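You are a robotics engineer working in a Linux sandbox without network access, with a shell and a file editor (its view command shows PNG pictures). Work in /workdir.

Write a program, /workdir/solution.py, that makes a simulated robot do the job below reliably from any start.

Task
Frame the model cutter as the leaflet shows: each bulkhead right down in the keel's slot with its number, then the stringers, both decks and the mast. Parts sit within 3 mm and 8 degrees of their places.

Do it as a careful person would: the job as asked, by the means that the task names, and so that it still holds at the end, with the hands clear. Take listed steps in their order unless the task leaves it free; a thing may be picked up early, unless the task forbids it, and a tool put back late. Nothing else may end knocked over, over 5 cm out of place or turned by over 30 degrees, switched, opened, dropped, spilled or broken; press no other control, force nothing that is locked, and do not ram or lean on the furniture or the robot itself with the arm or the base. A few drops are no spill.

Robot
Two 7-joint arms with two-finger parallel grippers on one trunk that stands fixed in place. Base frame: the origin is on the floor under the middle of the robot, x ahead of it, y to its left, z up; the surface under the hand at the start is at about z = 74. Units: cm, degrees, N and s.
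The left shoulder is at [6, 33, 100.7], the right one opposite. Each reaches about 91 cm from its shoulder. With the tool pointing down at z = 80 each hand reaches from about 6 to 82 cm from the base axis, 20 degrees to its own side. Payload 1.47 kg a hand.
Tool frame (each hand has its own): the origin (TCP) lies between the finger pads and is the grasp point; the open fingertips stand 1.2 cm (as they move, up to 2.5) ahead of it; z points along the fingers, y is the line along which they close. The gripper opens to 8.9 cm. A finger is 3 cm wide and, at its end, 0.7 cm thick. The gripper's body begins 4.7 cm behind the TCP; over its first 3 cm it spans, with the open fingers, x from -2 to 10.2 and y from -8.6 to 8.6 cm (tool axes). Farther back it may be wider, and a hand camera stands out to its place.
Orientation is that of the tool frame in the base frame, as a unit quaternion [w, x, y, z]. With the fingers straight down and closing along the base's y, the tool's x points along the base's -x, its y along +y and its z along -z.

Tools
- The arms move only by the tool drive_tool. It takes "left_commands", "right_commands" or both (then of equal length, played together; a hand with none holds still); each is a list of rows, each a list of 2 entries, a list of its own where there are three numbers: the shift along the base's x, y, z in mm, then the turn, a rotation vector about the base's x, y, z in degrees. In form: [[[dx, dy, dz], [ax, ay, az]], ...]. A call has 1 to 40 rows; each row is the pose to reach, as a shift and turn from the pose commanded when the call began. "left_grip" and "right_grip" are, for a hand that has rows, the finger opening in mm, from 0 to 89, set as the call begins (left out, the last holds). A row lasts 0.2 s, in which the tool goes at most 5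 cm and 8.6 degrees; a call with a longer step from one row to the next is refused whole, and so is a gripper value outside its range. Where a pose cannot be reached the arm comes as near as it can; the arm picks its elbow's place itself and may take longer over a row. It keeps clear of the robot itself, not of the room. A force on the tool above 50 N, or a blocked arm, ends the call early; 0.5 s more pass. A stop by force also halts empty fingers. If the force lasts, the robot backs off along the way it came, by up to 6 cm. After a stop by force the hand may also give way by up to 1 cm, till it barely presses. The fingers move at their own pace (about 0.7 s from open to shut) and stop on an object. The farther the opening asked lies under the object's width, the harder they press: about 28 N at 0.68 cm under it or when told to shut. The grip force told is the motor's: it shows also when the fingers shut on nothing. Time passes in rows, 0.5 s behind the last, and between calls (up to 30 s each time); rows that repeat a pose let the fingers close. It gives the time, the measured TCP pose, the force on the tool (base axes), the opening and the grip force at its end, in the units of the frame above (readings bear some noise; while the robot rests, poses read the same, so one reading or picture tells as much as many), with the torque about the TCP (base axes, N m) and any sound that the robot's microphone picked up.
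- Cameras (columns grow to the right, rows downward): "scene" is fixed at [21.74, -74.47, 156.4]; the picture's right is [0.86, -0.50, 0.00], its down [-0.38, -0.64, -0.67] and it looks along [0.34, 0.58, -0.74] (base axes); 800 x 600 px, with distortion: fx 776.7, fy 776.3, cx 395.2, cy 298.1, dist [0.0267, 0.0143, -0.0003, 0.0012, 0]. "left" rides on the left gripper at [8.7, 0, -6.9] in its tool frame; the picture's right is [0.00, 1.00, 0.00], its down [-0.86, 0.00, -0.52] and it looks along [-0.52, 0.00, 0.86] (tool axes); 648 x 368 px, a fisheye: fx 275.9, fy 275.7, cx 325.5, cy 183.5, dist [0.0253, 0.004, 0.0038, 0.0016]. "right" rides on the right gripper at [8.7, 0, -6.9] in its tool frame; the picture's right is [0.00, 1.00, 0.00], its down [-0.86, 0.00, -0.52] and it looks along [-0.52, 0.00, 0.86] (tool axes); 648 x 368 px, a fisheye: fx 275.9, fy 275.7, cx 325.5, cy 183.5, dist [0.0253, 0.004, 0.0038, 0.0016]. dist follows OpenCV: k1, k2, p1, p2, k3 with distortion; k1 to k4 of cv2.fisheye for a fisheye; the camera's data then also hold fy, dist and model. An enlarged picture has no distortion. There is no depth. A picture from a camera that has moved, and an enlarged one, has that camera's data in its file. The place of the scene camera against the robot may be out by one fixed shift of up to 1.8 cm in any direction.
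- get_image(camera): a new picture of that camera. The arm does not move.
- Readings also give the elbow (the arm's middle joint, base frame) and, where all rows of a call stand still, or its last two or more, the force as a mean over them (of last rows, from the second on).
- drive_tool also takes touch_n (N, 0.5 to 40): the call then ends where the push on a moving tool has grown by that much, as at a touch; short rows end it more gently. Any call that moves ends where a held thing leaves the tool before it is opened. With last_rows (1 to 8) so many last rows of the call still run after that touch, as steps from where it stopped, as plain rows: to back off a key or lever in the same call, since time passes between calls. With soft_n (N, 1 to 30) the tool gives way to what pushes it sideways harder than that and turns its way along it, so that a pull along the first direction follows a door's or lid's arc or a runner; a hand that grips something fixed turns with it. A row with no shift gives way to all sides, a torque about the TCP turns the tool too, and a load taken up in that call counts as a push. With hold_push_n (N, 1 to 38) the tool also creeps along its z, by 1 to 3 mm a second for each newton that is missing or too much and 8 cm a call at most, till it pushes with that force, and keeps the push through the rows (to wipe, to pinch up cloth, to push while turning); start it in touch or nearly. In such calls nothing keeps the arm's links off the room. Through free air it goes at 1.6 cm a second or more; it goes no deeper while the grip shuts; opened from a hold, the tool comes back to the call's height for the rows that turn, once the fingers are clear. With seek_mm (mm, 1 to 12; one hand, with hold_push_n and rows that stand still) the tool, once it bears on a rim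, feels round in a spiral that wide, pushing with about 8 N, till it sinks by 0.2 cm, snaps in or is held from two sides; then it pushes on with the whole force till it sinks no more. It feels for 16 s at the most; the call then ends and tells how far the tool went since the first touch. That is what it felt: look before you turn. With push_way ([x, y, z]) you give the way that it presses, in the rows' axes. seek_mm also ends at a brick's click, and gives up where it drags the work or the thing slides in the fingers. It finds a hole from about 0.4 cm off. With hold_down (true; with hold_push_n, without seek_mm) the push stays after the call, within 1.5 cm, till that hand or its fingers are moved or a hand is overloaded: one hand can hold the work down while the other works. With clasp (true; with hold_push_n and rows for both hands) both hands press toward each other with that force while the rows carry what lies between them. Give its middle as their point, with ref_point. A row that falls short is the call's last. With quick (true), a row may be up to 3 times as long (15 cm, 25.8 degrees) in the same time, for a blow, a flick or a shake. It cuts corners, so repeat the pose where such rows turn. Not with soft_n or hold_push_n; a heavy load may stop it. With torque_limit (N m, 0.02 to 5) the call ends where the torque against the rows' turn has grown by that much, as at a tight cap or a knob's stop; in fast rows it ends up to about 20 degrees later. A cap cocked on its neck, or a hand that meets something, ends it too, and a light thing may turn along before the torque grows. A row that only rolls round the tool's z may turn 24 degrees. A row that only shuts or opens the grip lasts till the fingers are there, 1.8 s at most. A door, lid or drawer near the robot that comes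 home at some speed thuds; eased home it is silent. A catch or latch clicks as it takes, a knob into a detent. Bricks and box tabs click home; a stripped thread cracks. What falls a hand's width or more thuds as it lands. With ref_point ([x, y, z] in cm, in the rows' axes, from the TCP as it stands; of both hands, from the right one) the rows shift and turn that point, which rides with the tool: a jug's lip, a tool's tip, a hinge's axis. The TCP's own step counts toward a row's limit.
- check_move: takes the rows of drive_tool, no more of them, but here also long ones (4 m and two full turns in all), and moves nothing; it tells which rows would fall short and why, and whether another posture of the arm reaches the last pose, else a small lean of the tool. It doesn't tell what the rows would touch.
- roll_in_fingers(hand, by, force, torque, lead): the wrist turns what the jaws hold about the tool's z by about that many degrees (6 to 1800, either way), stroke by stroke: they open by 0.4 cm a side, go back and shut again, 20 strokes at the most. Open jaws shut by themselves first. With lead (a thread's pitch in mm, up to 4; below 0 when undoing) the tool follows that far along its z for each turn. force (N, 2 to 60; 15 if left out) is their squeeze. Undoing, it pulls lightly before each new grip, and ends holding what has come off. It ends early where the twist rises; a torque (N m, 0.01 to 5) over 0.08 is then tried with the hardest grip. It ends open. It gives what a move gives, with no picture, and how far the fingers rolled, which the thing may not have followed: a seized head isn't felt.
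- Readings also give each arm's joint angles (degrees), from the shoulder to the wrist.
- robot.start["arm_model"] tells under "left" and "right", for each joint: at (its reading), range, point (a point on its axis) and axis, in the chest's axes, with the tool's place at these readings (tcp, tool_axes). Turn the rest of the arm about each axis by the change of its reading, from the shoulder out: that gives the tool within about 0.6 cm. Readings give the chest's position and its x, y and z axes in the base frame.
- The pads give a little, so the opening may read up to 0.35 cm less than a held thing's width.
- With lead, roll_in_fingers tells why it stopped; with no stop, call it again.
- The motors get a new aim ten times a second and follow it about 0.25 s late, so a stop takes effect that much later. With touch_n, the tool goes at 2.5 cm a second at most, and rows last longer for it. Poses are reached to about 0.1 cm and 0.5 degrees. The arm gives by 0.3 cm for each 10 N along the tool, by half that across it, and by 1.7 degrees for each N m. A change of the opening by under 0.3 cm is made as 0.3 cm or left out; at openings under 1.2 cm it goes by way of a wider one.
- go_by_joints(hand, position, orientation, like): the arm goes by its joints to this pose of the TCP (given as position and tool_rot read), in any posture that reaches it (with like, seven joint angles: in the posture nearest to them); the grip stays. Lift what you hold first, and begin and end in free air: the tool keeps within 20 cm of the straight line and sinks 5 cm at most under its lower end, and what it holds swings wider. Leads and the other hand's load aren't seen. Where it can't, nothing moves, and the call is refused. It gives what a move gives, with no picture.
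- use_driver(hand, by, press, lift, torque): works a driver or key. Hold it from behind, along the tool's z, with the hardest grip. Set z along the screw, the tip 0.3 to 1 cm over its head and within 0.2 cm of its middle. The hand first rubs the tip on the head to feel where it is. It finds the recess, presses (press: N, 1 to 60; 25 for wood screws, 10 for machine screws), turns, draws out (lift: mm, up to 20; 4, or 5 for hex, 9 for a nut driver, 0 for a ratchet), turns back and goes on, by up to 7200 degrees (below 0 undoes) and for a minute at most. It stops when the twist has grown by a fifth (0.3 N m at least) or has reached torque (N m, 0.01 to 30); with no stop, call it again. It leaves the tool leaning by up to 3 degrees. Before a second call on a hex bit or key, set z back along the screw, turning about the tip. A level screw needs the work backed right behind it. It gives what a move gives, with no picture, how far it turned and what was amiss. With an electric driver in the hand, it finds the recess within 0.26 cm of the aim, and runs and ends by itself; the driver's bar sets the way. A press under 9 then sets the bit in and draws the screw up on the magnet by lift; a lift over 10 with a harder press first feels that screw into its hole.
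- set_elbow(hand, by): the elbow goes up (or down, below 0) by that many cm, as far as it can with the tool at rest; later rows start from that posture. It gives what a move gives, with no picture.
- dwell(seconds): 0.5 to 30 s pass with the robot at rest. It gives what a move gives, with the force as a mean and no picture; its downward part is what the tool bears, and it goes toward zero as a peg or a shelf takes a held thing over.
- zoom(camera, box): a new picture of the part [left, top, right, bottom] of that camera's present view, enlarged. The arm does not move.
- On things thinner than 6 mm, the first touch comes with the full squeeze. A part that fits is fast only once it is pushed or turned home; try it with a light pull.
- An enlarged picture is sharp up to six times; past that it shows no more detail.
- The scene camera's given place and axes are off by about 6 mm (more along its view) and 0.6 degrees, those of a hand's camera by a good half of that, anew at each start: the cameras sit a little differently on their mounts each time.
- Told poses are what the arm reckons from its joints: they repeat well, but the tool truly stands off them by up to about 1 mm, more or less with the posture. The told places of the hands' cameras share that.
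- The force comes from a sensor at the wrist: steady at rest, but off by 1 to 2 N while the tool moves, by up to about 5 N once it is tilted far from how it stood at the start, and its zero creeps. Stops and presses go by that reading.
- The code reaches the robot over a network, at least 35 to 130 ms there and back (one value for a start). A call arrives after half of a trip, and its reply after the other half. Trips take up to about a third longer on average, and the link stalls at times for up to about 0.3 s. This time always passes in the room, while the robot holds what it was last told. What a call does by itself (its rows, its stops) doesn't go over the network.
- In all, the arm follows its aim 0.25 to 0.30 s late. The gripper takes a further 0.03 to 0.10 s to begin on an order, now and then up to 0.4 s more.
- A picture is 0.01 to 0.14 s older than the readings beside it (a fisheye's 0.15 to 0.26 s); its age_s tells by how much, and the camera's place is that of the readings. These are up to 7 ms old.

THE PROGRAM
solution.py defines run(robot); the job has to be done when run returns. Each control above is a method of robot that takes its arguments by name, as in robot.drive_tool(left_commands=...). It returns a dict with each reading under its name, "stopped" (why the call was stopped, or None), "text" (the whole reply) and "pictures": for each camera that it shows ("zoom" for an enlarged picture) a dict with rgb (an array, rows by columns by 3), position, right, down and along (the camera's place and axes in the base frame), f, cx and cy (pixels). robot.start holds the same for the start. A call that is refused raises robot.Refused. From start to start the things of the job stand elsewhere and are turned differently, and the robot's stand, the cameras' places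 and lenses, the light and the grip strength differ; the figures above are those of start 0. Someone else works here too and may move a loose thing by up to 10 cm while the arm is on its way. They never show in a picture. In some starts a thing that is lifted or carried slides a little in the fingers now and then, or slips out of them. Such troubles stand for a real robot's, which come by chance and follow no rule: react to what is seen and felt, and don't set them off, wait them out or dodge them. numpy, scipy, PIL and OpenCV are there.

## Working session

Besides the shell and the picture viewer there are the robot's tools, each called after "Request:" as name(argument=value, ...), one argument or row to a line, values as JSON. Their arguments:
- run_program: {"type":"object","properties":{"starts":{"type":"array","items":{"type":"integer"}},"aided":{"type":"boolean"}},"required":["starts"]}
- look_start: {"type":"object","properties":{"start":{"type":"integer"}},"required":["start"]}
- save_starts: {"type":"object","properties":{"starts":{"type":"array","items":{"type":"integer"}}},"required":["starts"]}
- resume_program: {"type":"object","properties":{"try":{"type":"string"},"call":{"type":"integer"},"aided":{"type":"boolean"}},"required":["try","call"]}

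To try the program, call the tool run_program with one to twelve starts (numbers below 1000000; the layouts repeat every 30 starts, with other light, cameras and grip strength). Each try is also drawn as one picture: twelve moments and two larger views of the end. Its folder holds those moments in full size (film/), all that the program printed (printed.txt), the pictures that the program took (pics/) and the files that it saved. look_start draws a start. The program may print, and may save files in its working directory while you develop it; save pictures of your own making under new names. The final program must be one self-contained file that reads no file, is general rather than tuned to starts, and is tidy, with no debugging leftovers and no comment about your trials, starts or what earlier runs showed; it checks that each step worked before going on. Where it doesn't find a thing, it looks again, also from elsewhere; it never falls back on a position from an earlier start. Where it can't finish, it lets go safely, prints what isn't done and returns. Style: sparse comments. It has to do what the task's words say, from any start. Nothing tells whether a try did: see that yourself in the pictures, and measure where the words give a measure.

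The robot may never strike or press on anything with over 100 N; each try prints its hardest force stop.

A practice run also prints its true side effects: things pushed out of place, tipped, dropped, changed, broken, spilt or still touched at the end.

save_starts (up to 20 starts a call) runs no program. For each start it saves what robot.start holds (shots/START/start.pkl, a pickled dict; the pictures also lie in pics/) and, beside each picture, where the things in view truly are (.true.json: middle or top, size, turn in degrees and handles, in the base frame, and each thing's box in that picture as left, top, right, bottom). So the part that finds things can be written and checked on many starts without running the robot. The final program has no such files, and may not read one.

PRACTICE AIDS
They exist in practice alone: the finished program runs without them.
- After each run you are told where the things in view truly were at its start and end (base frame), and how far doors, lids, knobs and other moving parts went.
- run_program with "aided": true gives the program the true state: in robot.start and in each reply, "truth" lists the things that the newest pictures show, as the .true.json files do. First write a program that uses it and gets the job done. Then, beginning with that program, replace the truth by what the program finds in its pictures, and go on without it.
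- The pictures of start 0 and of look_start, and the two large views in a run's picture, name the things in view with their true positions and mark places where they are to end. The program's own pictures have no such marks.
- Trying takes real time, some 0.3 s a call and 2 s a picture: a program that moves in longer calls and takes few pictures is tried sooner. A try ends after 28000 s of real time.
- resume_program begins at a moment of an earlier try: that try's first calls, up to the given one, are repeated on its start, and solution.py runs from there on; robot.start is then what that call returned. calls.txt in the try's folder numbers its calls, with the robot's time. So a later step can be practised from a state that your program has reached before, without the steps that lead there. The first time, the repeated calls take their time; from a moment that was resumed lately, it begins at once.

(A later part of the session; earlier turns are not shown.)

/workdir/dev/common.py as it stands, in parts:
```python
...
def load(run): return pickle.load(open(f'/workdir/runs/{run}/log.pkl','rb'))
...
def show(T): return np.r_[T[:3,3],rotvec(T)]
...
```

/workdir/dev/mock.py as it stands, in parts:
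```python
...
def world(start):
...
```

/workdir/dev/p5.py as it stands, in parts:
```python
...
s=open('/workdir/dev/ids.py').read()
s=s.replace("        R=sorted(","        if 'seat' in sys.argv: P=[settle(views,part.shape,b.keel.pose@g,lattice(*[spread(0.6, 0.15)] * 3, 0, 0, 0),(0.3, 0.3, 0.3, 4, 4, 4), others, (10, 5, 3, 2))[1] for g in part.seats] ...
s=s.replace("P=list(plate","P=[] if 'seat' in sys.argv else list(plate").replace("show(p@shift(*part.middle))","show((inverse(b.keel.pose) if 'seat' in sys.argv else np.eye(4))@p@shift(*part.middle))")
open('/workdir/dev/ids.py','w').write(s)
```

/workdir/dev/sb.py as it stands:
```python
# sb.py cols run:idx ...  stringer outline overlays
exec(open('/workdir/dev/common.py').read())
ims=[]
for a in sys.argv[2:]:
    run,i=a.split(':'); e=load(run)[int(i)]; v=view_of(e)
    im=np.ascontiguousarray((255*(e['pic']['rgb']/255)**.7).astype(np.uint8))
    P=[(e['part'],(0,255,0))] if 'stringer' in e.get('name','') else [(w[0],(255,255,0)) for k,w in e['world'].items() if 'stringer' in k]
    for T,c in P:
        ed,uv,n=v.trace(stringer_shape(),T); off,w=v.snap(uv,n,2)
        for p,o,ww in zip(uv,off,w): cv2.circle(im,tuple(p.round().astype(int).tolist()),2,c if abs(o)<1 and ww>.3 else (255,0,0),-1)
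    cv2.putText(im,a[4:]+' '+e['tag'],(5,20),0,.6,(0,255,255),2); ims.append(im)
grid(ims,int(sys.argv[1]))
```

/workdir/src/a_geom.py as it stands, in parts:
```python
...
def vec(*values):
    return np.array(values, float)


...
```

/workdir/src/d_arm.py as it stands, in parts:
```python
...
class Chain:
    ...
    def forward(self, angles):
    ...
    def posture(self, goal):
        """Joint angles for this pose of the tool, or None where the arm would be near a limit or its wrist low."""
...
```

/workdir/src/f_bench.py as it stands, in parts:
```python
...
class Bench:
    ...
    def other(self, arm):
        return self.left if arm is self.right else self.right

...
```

```bash
cd /workdir; python dev/sb.py 3 026_start52:77 026_start56:92 031_start39:73 031_start33:70 027_start31:67 031_start38:66 && echo ok; grep -h "stringer" runs/026_start52/notes.txt | grep "\[7[6-9] \|\[8[01] " | cut -c1-150;  grep -h "\[7[01] " runs/031_start33/notes.txt | cut -c1-150; grep -h "\[6[78] " runs/027_start31/notes.txt | cut -c1-150
```

```text
ok
[76 764] held second stringer 0.53 [0.01 0.02 0 -0.02 -0.01 0.01]
[77 770] locate second stringer 0.72 [0.2 -0.14 -0 -0 0 0.09]
[78 795] held second stringer 0.77 [-0 0.02 0 -0 -0.06 0.06]
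[80 802] measure second stringer 0.90 0.86 [-0.07 0.03 -0.02 0.04 0.02 0.54] (0.88 69) (0.59 143) [-0.4 0.01 -0.4 -0.3 -2.89 0.14]
[80 802] PASS second stringer 2.00 0.80 [3.59 0 3.01 -0 -140 -0] [44.13 3.37 97.28 -92.82 -69.22 -31.82]
[81 817] held second stringer 0.93 [0 -0 0 0.01 -0.05 -0.02]
[70 673] held second stringer 0.79 [-0.21 -0.05 0.96 0.02 -0.04 -0.03]
[70 673]   keel 0.95 [0.05 -0.01 -0.02 0.02 0.01 -0.01] 464
[67 650] held first stringer 0.62 [-0 0.01 0.43 -0.01 -0.17 0.01]
[67 650]   keel 0.95 [0.03 0.05 -0.03 0.02 -0.01 -0.09]
```

View /workdir/dev/m.png

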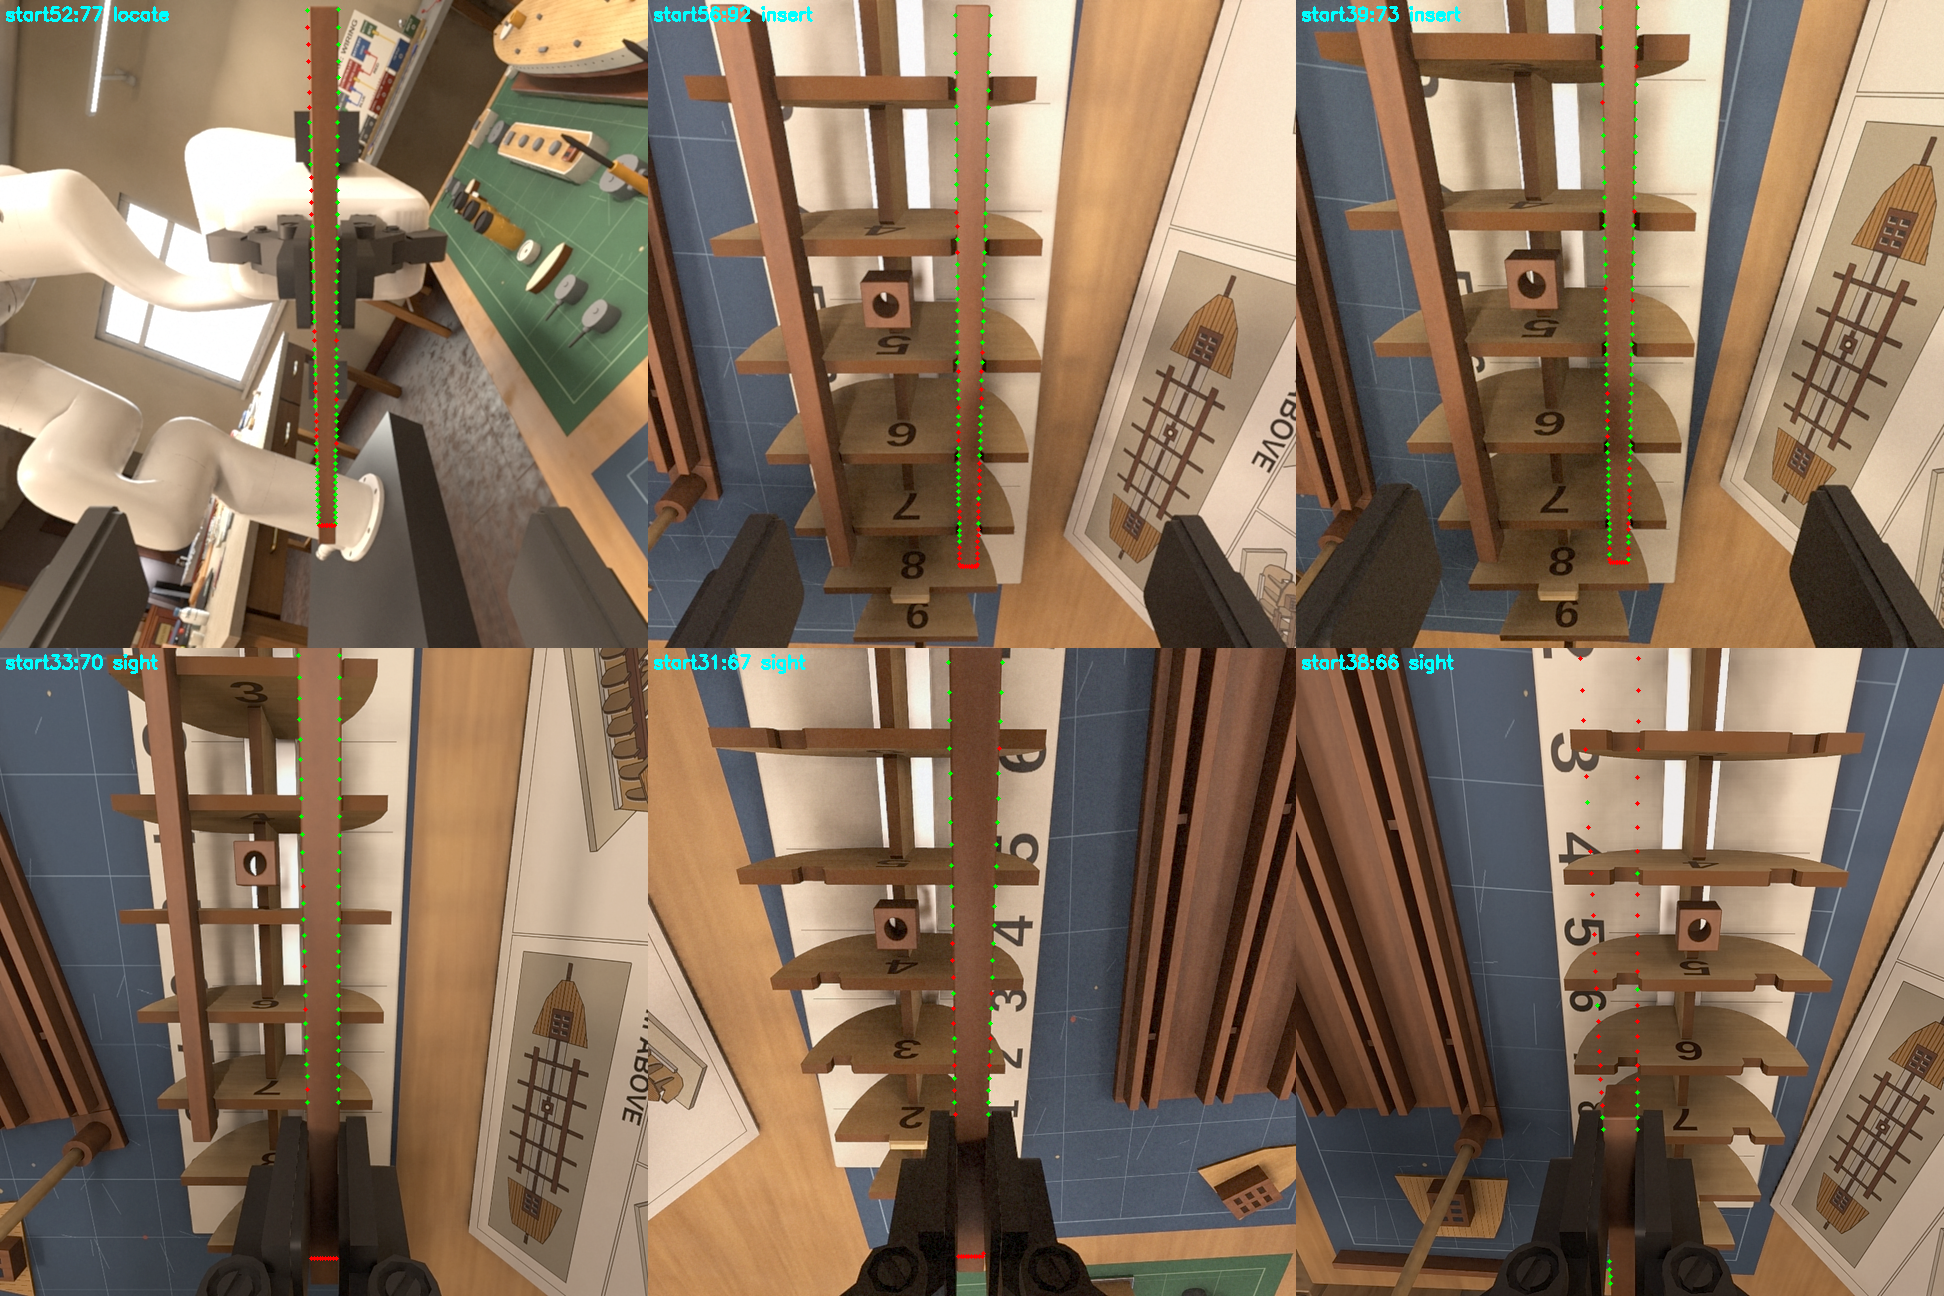

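```bash
cd /workdir; tail -32 runs/031_start82/notes.txt | grep -v "stand\| keel " | cut -c1-250; grep -h "short" runs/031_start{64,38}/notes.txt | cut -c1-260; grep -h "PICK first stringer" runs/02[67]_start{52,22}/notes.txt | head -3
```

```text
[159 1502] measure second stringer 0.88 0.91 [0.04 0.05 0 0 -0.02 -0.03] (0.88 73) (0.90 176) [-0 -0.01 -0.06 -0.14 -0.06 -0.04]
[160 1510] held second stringer 0.81 [-0 -0 -0 0 -0.08 -0]
[161 1514] held second stringer 0.76 [0.02 -0 0.07 0 -0.37 0.01]
[161 1520]   push [0 0.15] 0.00 [0.11 0.01 0.14 0.03 -0.37 0.13] [0 -0.1 2.5] True
[162 1525] SEATED second stringer 0.82 [0.08 0.01 0.4 -0 0.07 0.12]
[165 1541]   identify second stringer 2 0.85 [63.46 -21.57 83.84 121.82 131.4 1.26]
[166 1546] SEATED second stringer 0.75 [0.08 0.04 0.11 -0.09 0.09 0.04]
[166 1546] PICK first stringer left 4.33 0.80 [-10.59 -0 3.01 -169.14 -0 -61.56] 40.00
[166 1557] short stopped in row 3 (left hand): the force on the tool changed by as much as was asked; the commanded pose now lies on the row's line, as far along as the tool got [2.69 -0.04 -3.05 -0.46 0.06 0.02] [1.9 11 4.7 128.9 74.3 23.6 -104]
[166 1557] TROUBLE the left arm did not get to its goal
[166 1557] PICK first stringer left 4.33 0.80 [-10.59 -0 3.01 -169.14 -0 -61.56] 40.00
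[166 1563] short stopped in row 3 (left hand): the force on the tool changed by as much as was asked; the commanded pose now lies on the row's line, as far along as the tool got [2.76 -0.15 -3 -0.29 0.14 -0.03] [1.8 11.2 4.9 128.7 74.2 23.6 -103.9]
[166 1563] TROUBLE the left arm did not get to its goal
[166 1563] PICK first stringer left 4.33 0.80 [-10.59 -0 3.01 -169.14 -0 -61.56] 40.00
[166 1570] short stopped in row 3 (left hand): the force on the tool changed by as much as was asked; the commanded pose now lies on the row's line, as far along as the tool got [2.66 -0.13 -3.06 -0.41 0.42 -0.07] [1.4 11.1 5 128.9 74.8 23.9 -104.6]
[166 1570] TROUBLE the left arm did not get to its goal
[167 1579] SEATED second stringer 0.73 [0.08 0.04 0.11 -0.09 0.09 0.05]
[167 1579] PICK first stringer left 4.33 0.80 [-10.59 -0 3.01 -169.14 -0 -61.56] 40.00
[167 1590] short stopped in row 3 (left hand): the force on the tool changed by as much as was asked; the commanded pose now lies on the row's line, as far along as the tool got [2.72 -0.15 -3.05 -0.35 0.19 -0.16] [1.2 11.2 5.4 128.8 74.3 23.6 -103.9
[167 1590] TROUBLE the left arm did not get to its goal
[167 1590] PICK first stringer left 4.33 0.80 [-10.59 -0 3.01 -169.14 -0 -61.56] 40.00
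[167 1596] short stopped in row 3 (left hand): the force on the tool changed by as much as was asked; the commanded pose now lies on the row's line, as far along as the tool got [2.7 -0.1 -3.04 -0.49 0.22 -0.1] [1.1 11.1 5.5 128.9 74.3 23.6 -103.9]
[167 1596] TROUBLE the left arm did not get to its goal
[167 1596] PICK first stringer left 4.33 0.80 [-10.59 -0 3.01 -169.14 -0 -61.56] 40.00
[167 1603] short stopped in row 3 (left hand): the force on the tool changed by as much as was asked; the commanded pose now lies on the row's line, as far along as the tool got [2.67 -0.1 -3.05 -0.49 0.22 -0.1] [0.9 11.1 5.7 128.9 74.3 23.6 -104]
[167 1603] TROUBLE the left arm did not get to its goal
[168 1612] SEATED second stringer 0.74 [-0.09 0.12 0.3 -0.15 0.13 0.04]
[169 1618] SEATED second stringer 0.88 [0.11 -0.04 0.1 -0.11 0.09 0.11]
[67 656] short None [1.22 1.89 -0.46 -0.03 -0.04 0.08] [53.2 15.6 9.3 88.7 -24.2 68 -107.6]
[78 749] short None [4.93 7.05 -8.84 -0.03 -0.15 -0.11] [50.9 5.7 9.6 91.1 -21.6 74 -112.2]
[78 761] short None [0.72 1.08 -0.58 0.04 0.06 -0.05] [47.1 10.9 10.1 102.5 -32.5 47.9 -100.7]
[80 766] short stopped (left hand): the force on the tool passed its limit at 50 N (the readings are from after the stop) (hand on the other arm); the commanded pose is now the measured one [8.58 46.74 -2.04 39.1 7.63 145.33] [42.4 -2.6 7.6 105.9 -26.9 61 -89.
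[85 821] short stopped in row 4 (left hand): the held thing left the tool; the commanded pose is now the measured one [19.55 -11.47 0.68 0.26 -0.24 -176.12] [22.3 -7.8 2.4 131.2 0.5 56.3 -66.6]
[96 948] short stopped (right hand): the held thing left the tool; the commanded pose is now the measured one [-11.13 -11.5 -1.16 0.22 -0.18 84.38] [-9.1 -9 -2.6 129.2 -0.5 59.9 -19.9]
[101 1019] short None [1.68 4.04 -1.65 -0.13 0.11 -0.06] [65.1 27.5 0 76.7 -27.3 58.4 -99.3]
[66 619] short None [0.9 2.08 -0.34 -0.07 -0.15 -0.07] [64.4 10.5 2.9 94.8 -23 68.9 -101.6]
[81 728] short None [0.94 1.99 -0.31 0.02 0.08 -0.01] [65.5 10.7 1.6 94.7 -22.5 68.7 -102]
[87 778] short stopped in row 3 (right hand): the held thing left the tool; the commanded pose is now the measured one [-27.82 -24.02 2.7 -0.35 -0.03 95.33] [-28.6 -31.7 -1.3 156.9 -0.9 54.3 -27.5]
[92 828] short None [1.14 1.97 -0.42 -0.01 -0.04 0.14] [60.1 14.4 1.7 90.2 -22.1 67.3 -107.9]
[66 657] PICK first stringer right 0.67 0.80 [-2 0 2.63 180 0 0] 0.00grep: runs/02[67]_start22/notes.txt: No such file or directory
```

```bash
cd /workdir; grep -v "stand\| keel \|  rack" runs/031_start64/notes.txt | sed -n '/PICK second stringer/,$p' | head -48 | cut -c1-200; grep -n "force" runs/031_start64/calls.txt | head -5
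```

```text
[72 679] PICK second stringer right 2.00 0.80 [-6 0 2.63 0 180 0] 0.00
[73 688] locate second stringer 0.77 [-0 -0.12 -0 -0.03 -0.03 -0.25]
[73 696] grasp False 0.80 0.81 [-0.01 0.01 -0.11 -0.06 -0.27 -0.2] [0.2 -0.2 0.1]
[73 699] TROUBLE the second stringer was not lifted: stopped in row 12 (right hand): the held thing left the tool; the commanded pose is now the measured one
[76 719]   identify second stringer 2 0.98 [68.18 9.42 73.99 -0.04 -0.04 11.64]
[76 719] PICK second stringer right 2.00 0.80 [-6 0 2.63 0 180 0] 0.00
[77 728] locate second stringer 0.73 [-0.03 0.01 -0 -0 -0.04 -0.02]
[77 736] grasp False 0.80 0.81 [0 0.05 -0.07 0.01 -0.15 0.08] [-0.1 -0.1 0.2]
[78 744] held second stringer 0.81 [-0 -0.02 -0.08 -0.02 -0.28 -0.09]
[78 749] short None [4.93 7.05 -8.84 -0.03 -0.15 -0.11] [50.9 5.7 9.6 91.1 -21.6 74 -112.2]
[78 749] detour the robot refused a move: it found no way there; nothing moved
[78 761] short None [0.72 1.08 -0.58 0.04 0.06 -0.05] [47.1 10.9 10.1 102.5 -32.5 47.9 -100.7]
[80 761] measure second stringer 0.95 0.86 [0 0.1 0.03 0.05 -0.01 -0.02] (0.80 79) (0.65 173) [-0.07 -0.02 0.06 -0.22 4.04 -0.1]
[80 766] short stopped (left hand): the force on the tool passed its limit at 50 N (the readings are from after the stop) (hand on the other arm); the commanded pose is now the measured one [8.58 46.7
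[80 766] TROUBLE the left arm did not get to its goal
[81 772] held second stringer 0.83 [0 -0 0.03 -0.01 -0.37 0.04]
[82 776] held second stringer 0.95 [0 0 0.03 0.02 -0.32 -0.1]
[82 782]   push [0 0] 0.00 [-0.03 0.13 -0.09 0.42 -0.17 -0.01] [-0.3 -0.4 7.1] False
[83 788] SEATED second stringer 0.87 [-0.03 0.02 -0.02 -0.12 -0.17 -0.08]
[84 793] SEATED first stringer 0.86 [-0.04 0.04 -0.02 0.13 0.13 0.02]
[84 793] SEATED second stringer 0.76 [-0.06 0.03 -0 0.03 0.2 0.24]
[84 793] PICK fore deck left 0.00 2.80 [1.75 0 2.93 0 180 0] 0.00
[85 807] locate fore deck 0.95 [-0.01 0.02 -0.01 -0 0.05 0.06]
[85 817] grasp False 2.80 2.81 [0.01 0.04 -0.07 0.08 -0.04 0.09] [0.7 -0.9 0.5]
[85 821] short stopped in row 4 (left hand): the held thing left the tool; the commanded pose is now the measured one [19.55 -11.47 0.68 0.26 -0.24 -176.12] [22.3 -7.8 2.4 131.2 0.5 56.3 -66.6]
[85 821] TROUBLE the left arm did not get to its goal
[88 837]   identify fore deck 2 0 False
[88 837]   identify fore deck 38 0.98 [43.77 12.62 73.95 -0.17 -0.03 89.02]
[88 837] PICK fore deck right 0.00 2.80 [1.75 0 2.93 0 180 0] 0.00
[89 873] locate fore deck 0.94 [-0.01 0.01 0.01 0.04 -0.06 0.15]
[89 883] grasp False 2.80 2.81 [-0.03 -0.02 -0.11 -0.04 0.11 -0.15] [0.1 -0.2 0.2]
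[90 893] held fore deck 0.95 [0 -0.02 -0.01 -0.03 -0.07 0.02]
[92 899] measure fore deck 0.94 0.79 [-0 0.11 0.02 0.04 0.01 -0.01] (0.95 211) (0.79 189) [-0.01 -0.03 -0 -0.43 -0.1 0.04]
[93 908] held fore deck 0.95 [0.01 0 -0.01 0.07 -0 -0.07]
[94 912] held fore deck 0.98 [0.01 0.01 -0.01 0.09 -0.02 -0.08]
[94 917]   push [0 0] 0.00 [-0.07 0.05 -0.01 0.24 -0.03 -0.08] [0.1 -0.6 0.9] True
[95 922] SEATED fore deck 0.96 [-0.04 0.04 0 -0.01 -0.01 -0.15]
[95 922] PICK aft deck right 0.00 2.80 [-1.55 0 2.93 0 180 0] 0.00
[96 931] locate aft deck 0.93 [0.09 0.08 -0.02 -0 0.07 0.03]
[96 941] grasp False 2.80 2.81 [0.02 -0.03 -0.09 0.1 0.02 -0.09] [0.2 -0.2 0.2]
[96 948] short stopped (right hand): the held thing left the tool; the commanded pose is now the measured one [-11.13 -11.5 -1.16 0.22 -0.18 84.38] [-9.1 -9 -2.6 129.2 -0.5 59.9 -19.9]
[96 948] TROUBLE the right arm did not get to its goal
[99 962]   identify aft deck 3 0.18 [58.43 -31.88 83.2 -0.15 0.02 -87.04]
[99 962]   identify aft deck 39 0.99 [47.02 -41.77 73.97 0.18 0 -173.22]
[99 962] PICK aft deck right 0.00 2.80 [-1.55 0 2.93 0 180 0] 0.00
[100 992] locate aft deck 0.99 [0.02 -0.03 -0 0.04 0.06 -0]
[100 1002] grasp False 2.80 2.81 [0 0 -0.07 -0.03 -0.06 -0.13] [0.1 -0.3 0.5]
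[101 1010] held aft deck 0.85 [0 -0.02 -0.03 -0.01 -0.15 -0.03]
```

```bash
cd /workdir; cat > dev/arms.py <<'E'
exec(open('/workdir/dev/mock.py').read())
b=world(4); A={a.side:a for a in b.arms}
L=load('031_start64'); e=L[80]
print(e['hand'],show(e['tool']),show(e['other'][0]))
for a,T in ((A[e['hand']],e['tool']),(b.other(A[e['hand']]),e['other'][0])):
    q=a.chain.posture(T); print(a.side,q); print(a.chain.forward(q)[1])
print(A['left'].chain.forward(vec(47.1,10.9,10.1,102.5,-32.5,47.9,-100.7))[1])
print(show(A['left'].chain.forward(vec(42.4,-2.6,7.6,105.9,-26.9,61,-89))[0]))
print(A['left'].chain.forward(vec(42.4,-2.6,7.6,105.9,-26.9,61,-89))[1])
E
python dev/arms.py; grep -n " 7[4-6][0-9]\.[0-9] s" runs/031_start64/calls.txt | cut -c1-120; ls runs/031_start64/film | head -20; python - <<'E'
import pickle
L=pickle.load(open('/workdir/runs/031_start64/log.pkl','rb'))
import cv2,numpy as np
cv2.imwrite('/workdir/dev/m.png',np.hstack([L[i]['pic']['rgb'] for i in (79,80)])[...,::-1])
E
```

```text
left [ 45.34  -14.36  102.86   -6.042 149.03  -10.379] [ 59.62  -10.58   93.09  123.92  130.394   0.   ]
left [  56.26    10.724    0.     102.711  -29.915   46.97  -102.221]
[[  5.987  32.992 100.69 ]
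 [  5.987  32.992 100.69 ]
 [  9.013  28.459 129.475]
 [ 11.887  24.171 128.505]
 [ 31.064  -4.516 121.987]
 [ 31.064  -4.516 121.987]
 [ 37.697 -12.73  115.629]]
right [ 22.728  22.924   0.     92.766  -0.12   64.252 -70.131]
[[  6.013 -33.008 100.69 ]
 [  6.013 -33.008 100.69 ]
 [ 16.537 -28.593 127.675]
 [ 21.001 -26.725 125.629]
 [ 52.562 -13.49  117.764]
 [ 52.562 -13.49  117.764]
 [ 59.587 -10.562 108.069]]
[[  5.987  32.992 100.69 ]
 [  5.987  32.992 100.69 ]
 [  9.756  28.933 129.458]
 [ 12.546  24.591 128.487]
 [ 31.174  -4.483 122.093]
 [ 31.174  -4.483 122.093]
 [ 37.638 -12.756 115.639]]
[ 46.536  -2.789 110.073 -40.286 145.181  -8.008]
[[  5.987  32.992 100.69 ]
 [  5.987  32.992 100.69 ]
 [  5.001  33.885 129.956]
 [  8.38   29.872 130.2  ]
 [ 30.967   2.985 129.842]
 [ 30.967   2.985 129.842]
 [ 39.13   -3.295 123.074]]
362:362 740.4 s drive_tool
363:363 743.0 s go_by_joints
364:364 744.2 s drive_tool
365:365 744.2 s zoom
366:366 748.0 s go_by_joints
367:367 748.8 s drive_tool
368:368 752.2 s go_by_joints
369:369 753.4 s drive_tool
370:370 757.0 s go_by_joints
371:371 760.6 s drive_tool
372:372 760.7 s zoom
373:373 760.8 s zoom
374:374 765.0 s drive_tool
375:375 766.3 s go_by_joints
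376:376 768.6 s go_by_joints
00_0s.png
01_39s.png
02_78s.png
03_122s.png
04_178s.png
05_253s.png
06_354s.png
07_501s.png
08_691s.png
09_807s.png
10_961s.png
11_1116s.png
```

View /workdir/dev/m.png

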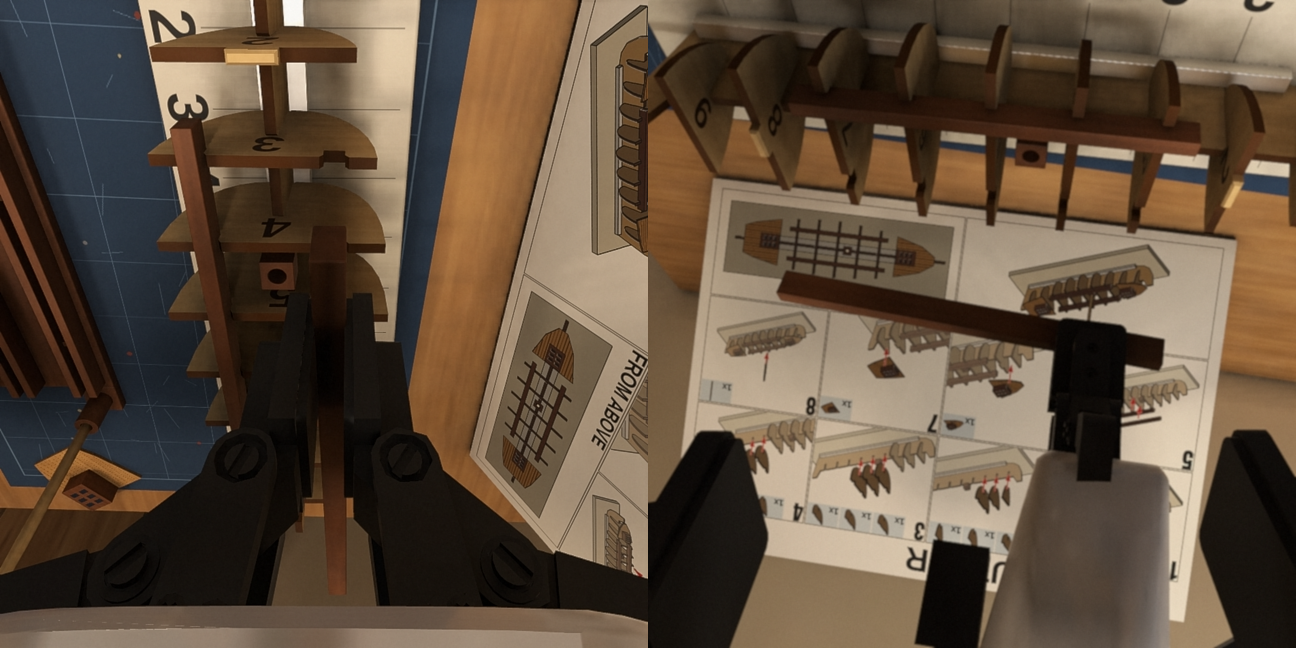

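```bash
cd /workdir; grep -h "other arm" runs/0*/notes.txt | cut -c1-200 | head; for f in runs/0{25,26,27,31}_*/notes.txt; do grep -c "short None" $f; done | tr '\n' ' '; echo; cat runs/0{25,26,27,31}_*/notes.txt | grep -c "\] measure"; cat runs/0{25,26,27,31}_*/notes.txt | grep -A2 "short None" | grep -c "\] measure"; python - <<'E'
import json
d=json.load(open('/workdir/start0/pics/000_left.json')); print(d.keys())
import pickle; s=pickle.load(open('/workdir/shots/0/start.pkl','rb')); print(s['arm_model']['left'])
E
```

```text
[80 766] short stopped (left hand): the force on the tool passed its limit at 50 N (the readings are from after the stop) (hand on the other arm); the commanded pose is now the measured one [8.58 46.7
0 1 1 0 1 0 1 0 0 0 1 1 0 1 0 3 1 1 1 2 1 1 1 0 1 0 0 3 1 0 1 16 26 4 1 2 
170
72
dict_keys(['position', 'right', 'down', 'along', 'f', 'cx', 'cy', 'fy', 'dist', 'model', 'age_s'])
{'at': [60.48, -19.41, -21.02, 115.5, -6.88, 82.89, -138.42], 'range': [[-175.0, 175.0], [-116.0, 118.0], [-175.0, 175.0], [-3.0, 181.0], [-175.0, 175.0], [-95.0, 178.0], [-175.0, 175.0]], 'point': [[6.0, 33.0, 0.0], [6.0, 33.0, 0.0], [1.2, 41.47, 27.63], [5.12, 38.38, 29.26], [31.93, 15.95, 32.58], [31.93, 15.95, 32.58], [37.61, 10.93, 22.86]], 'axis': [[0.0, 0.0, -1.0], [0.8702, 0.4927, 0.0], [0.1638, -0.2892, -0.9431], [0.6456, 0.7543, -0.1192], [-0.7437, 0.6565, 0.126], [0.6617, 0.7497, -0.0004], [0.002, -0.0012, 1.0]], 'slides': [False, False, False, False, False, False, False], 'tcp': [37.58, 10.95, 7.88], 'tool_axes': [[-1.0, -0.0026, 0.002], [-0.0026, 1.0, 0.0012], [-0.002, 0.0012, -1.0]]}grep: runs/025_*/notes.txt: No such file or directory
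cat: 'runs/025_*/notes.txt': No such file or directory
cat: 'runs/025_*/notes.txt': No such file or directory
```

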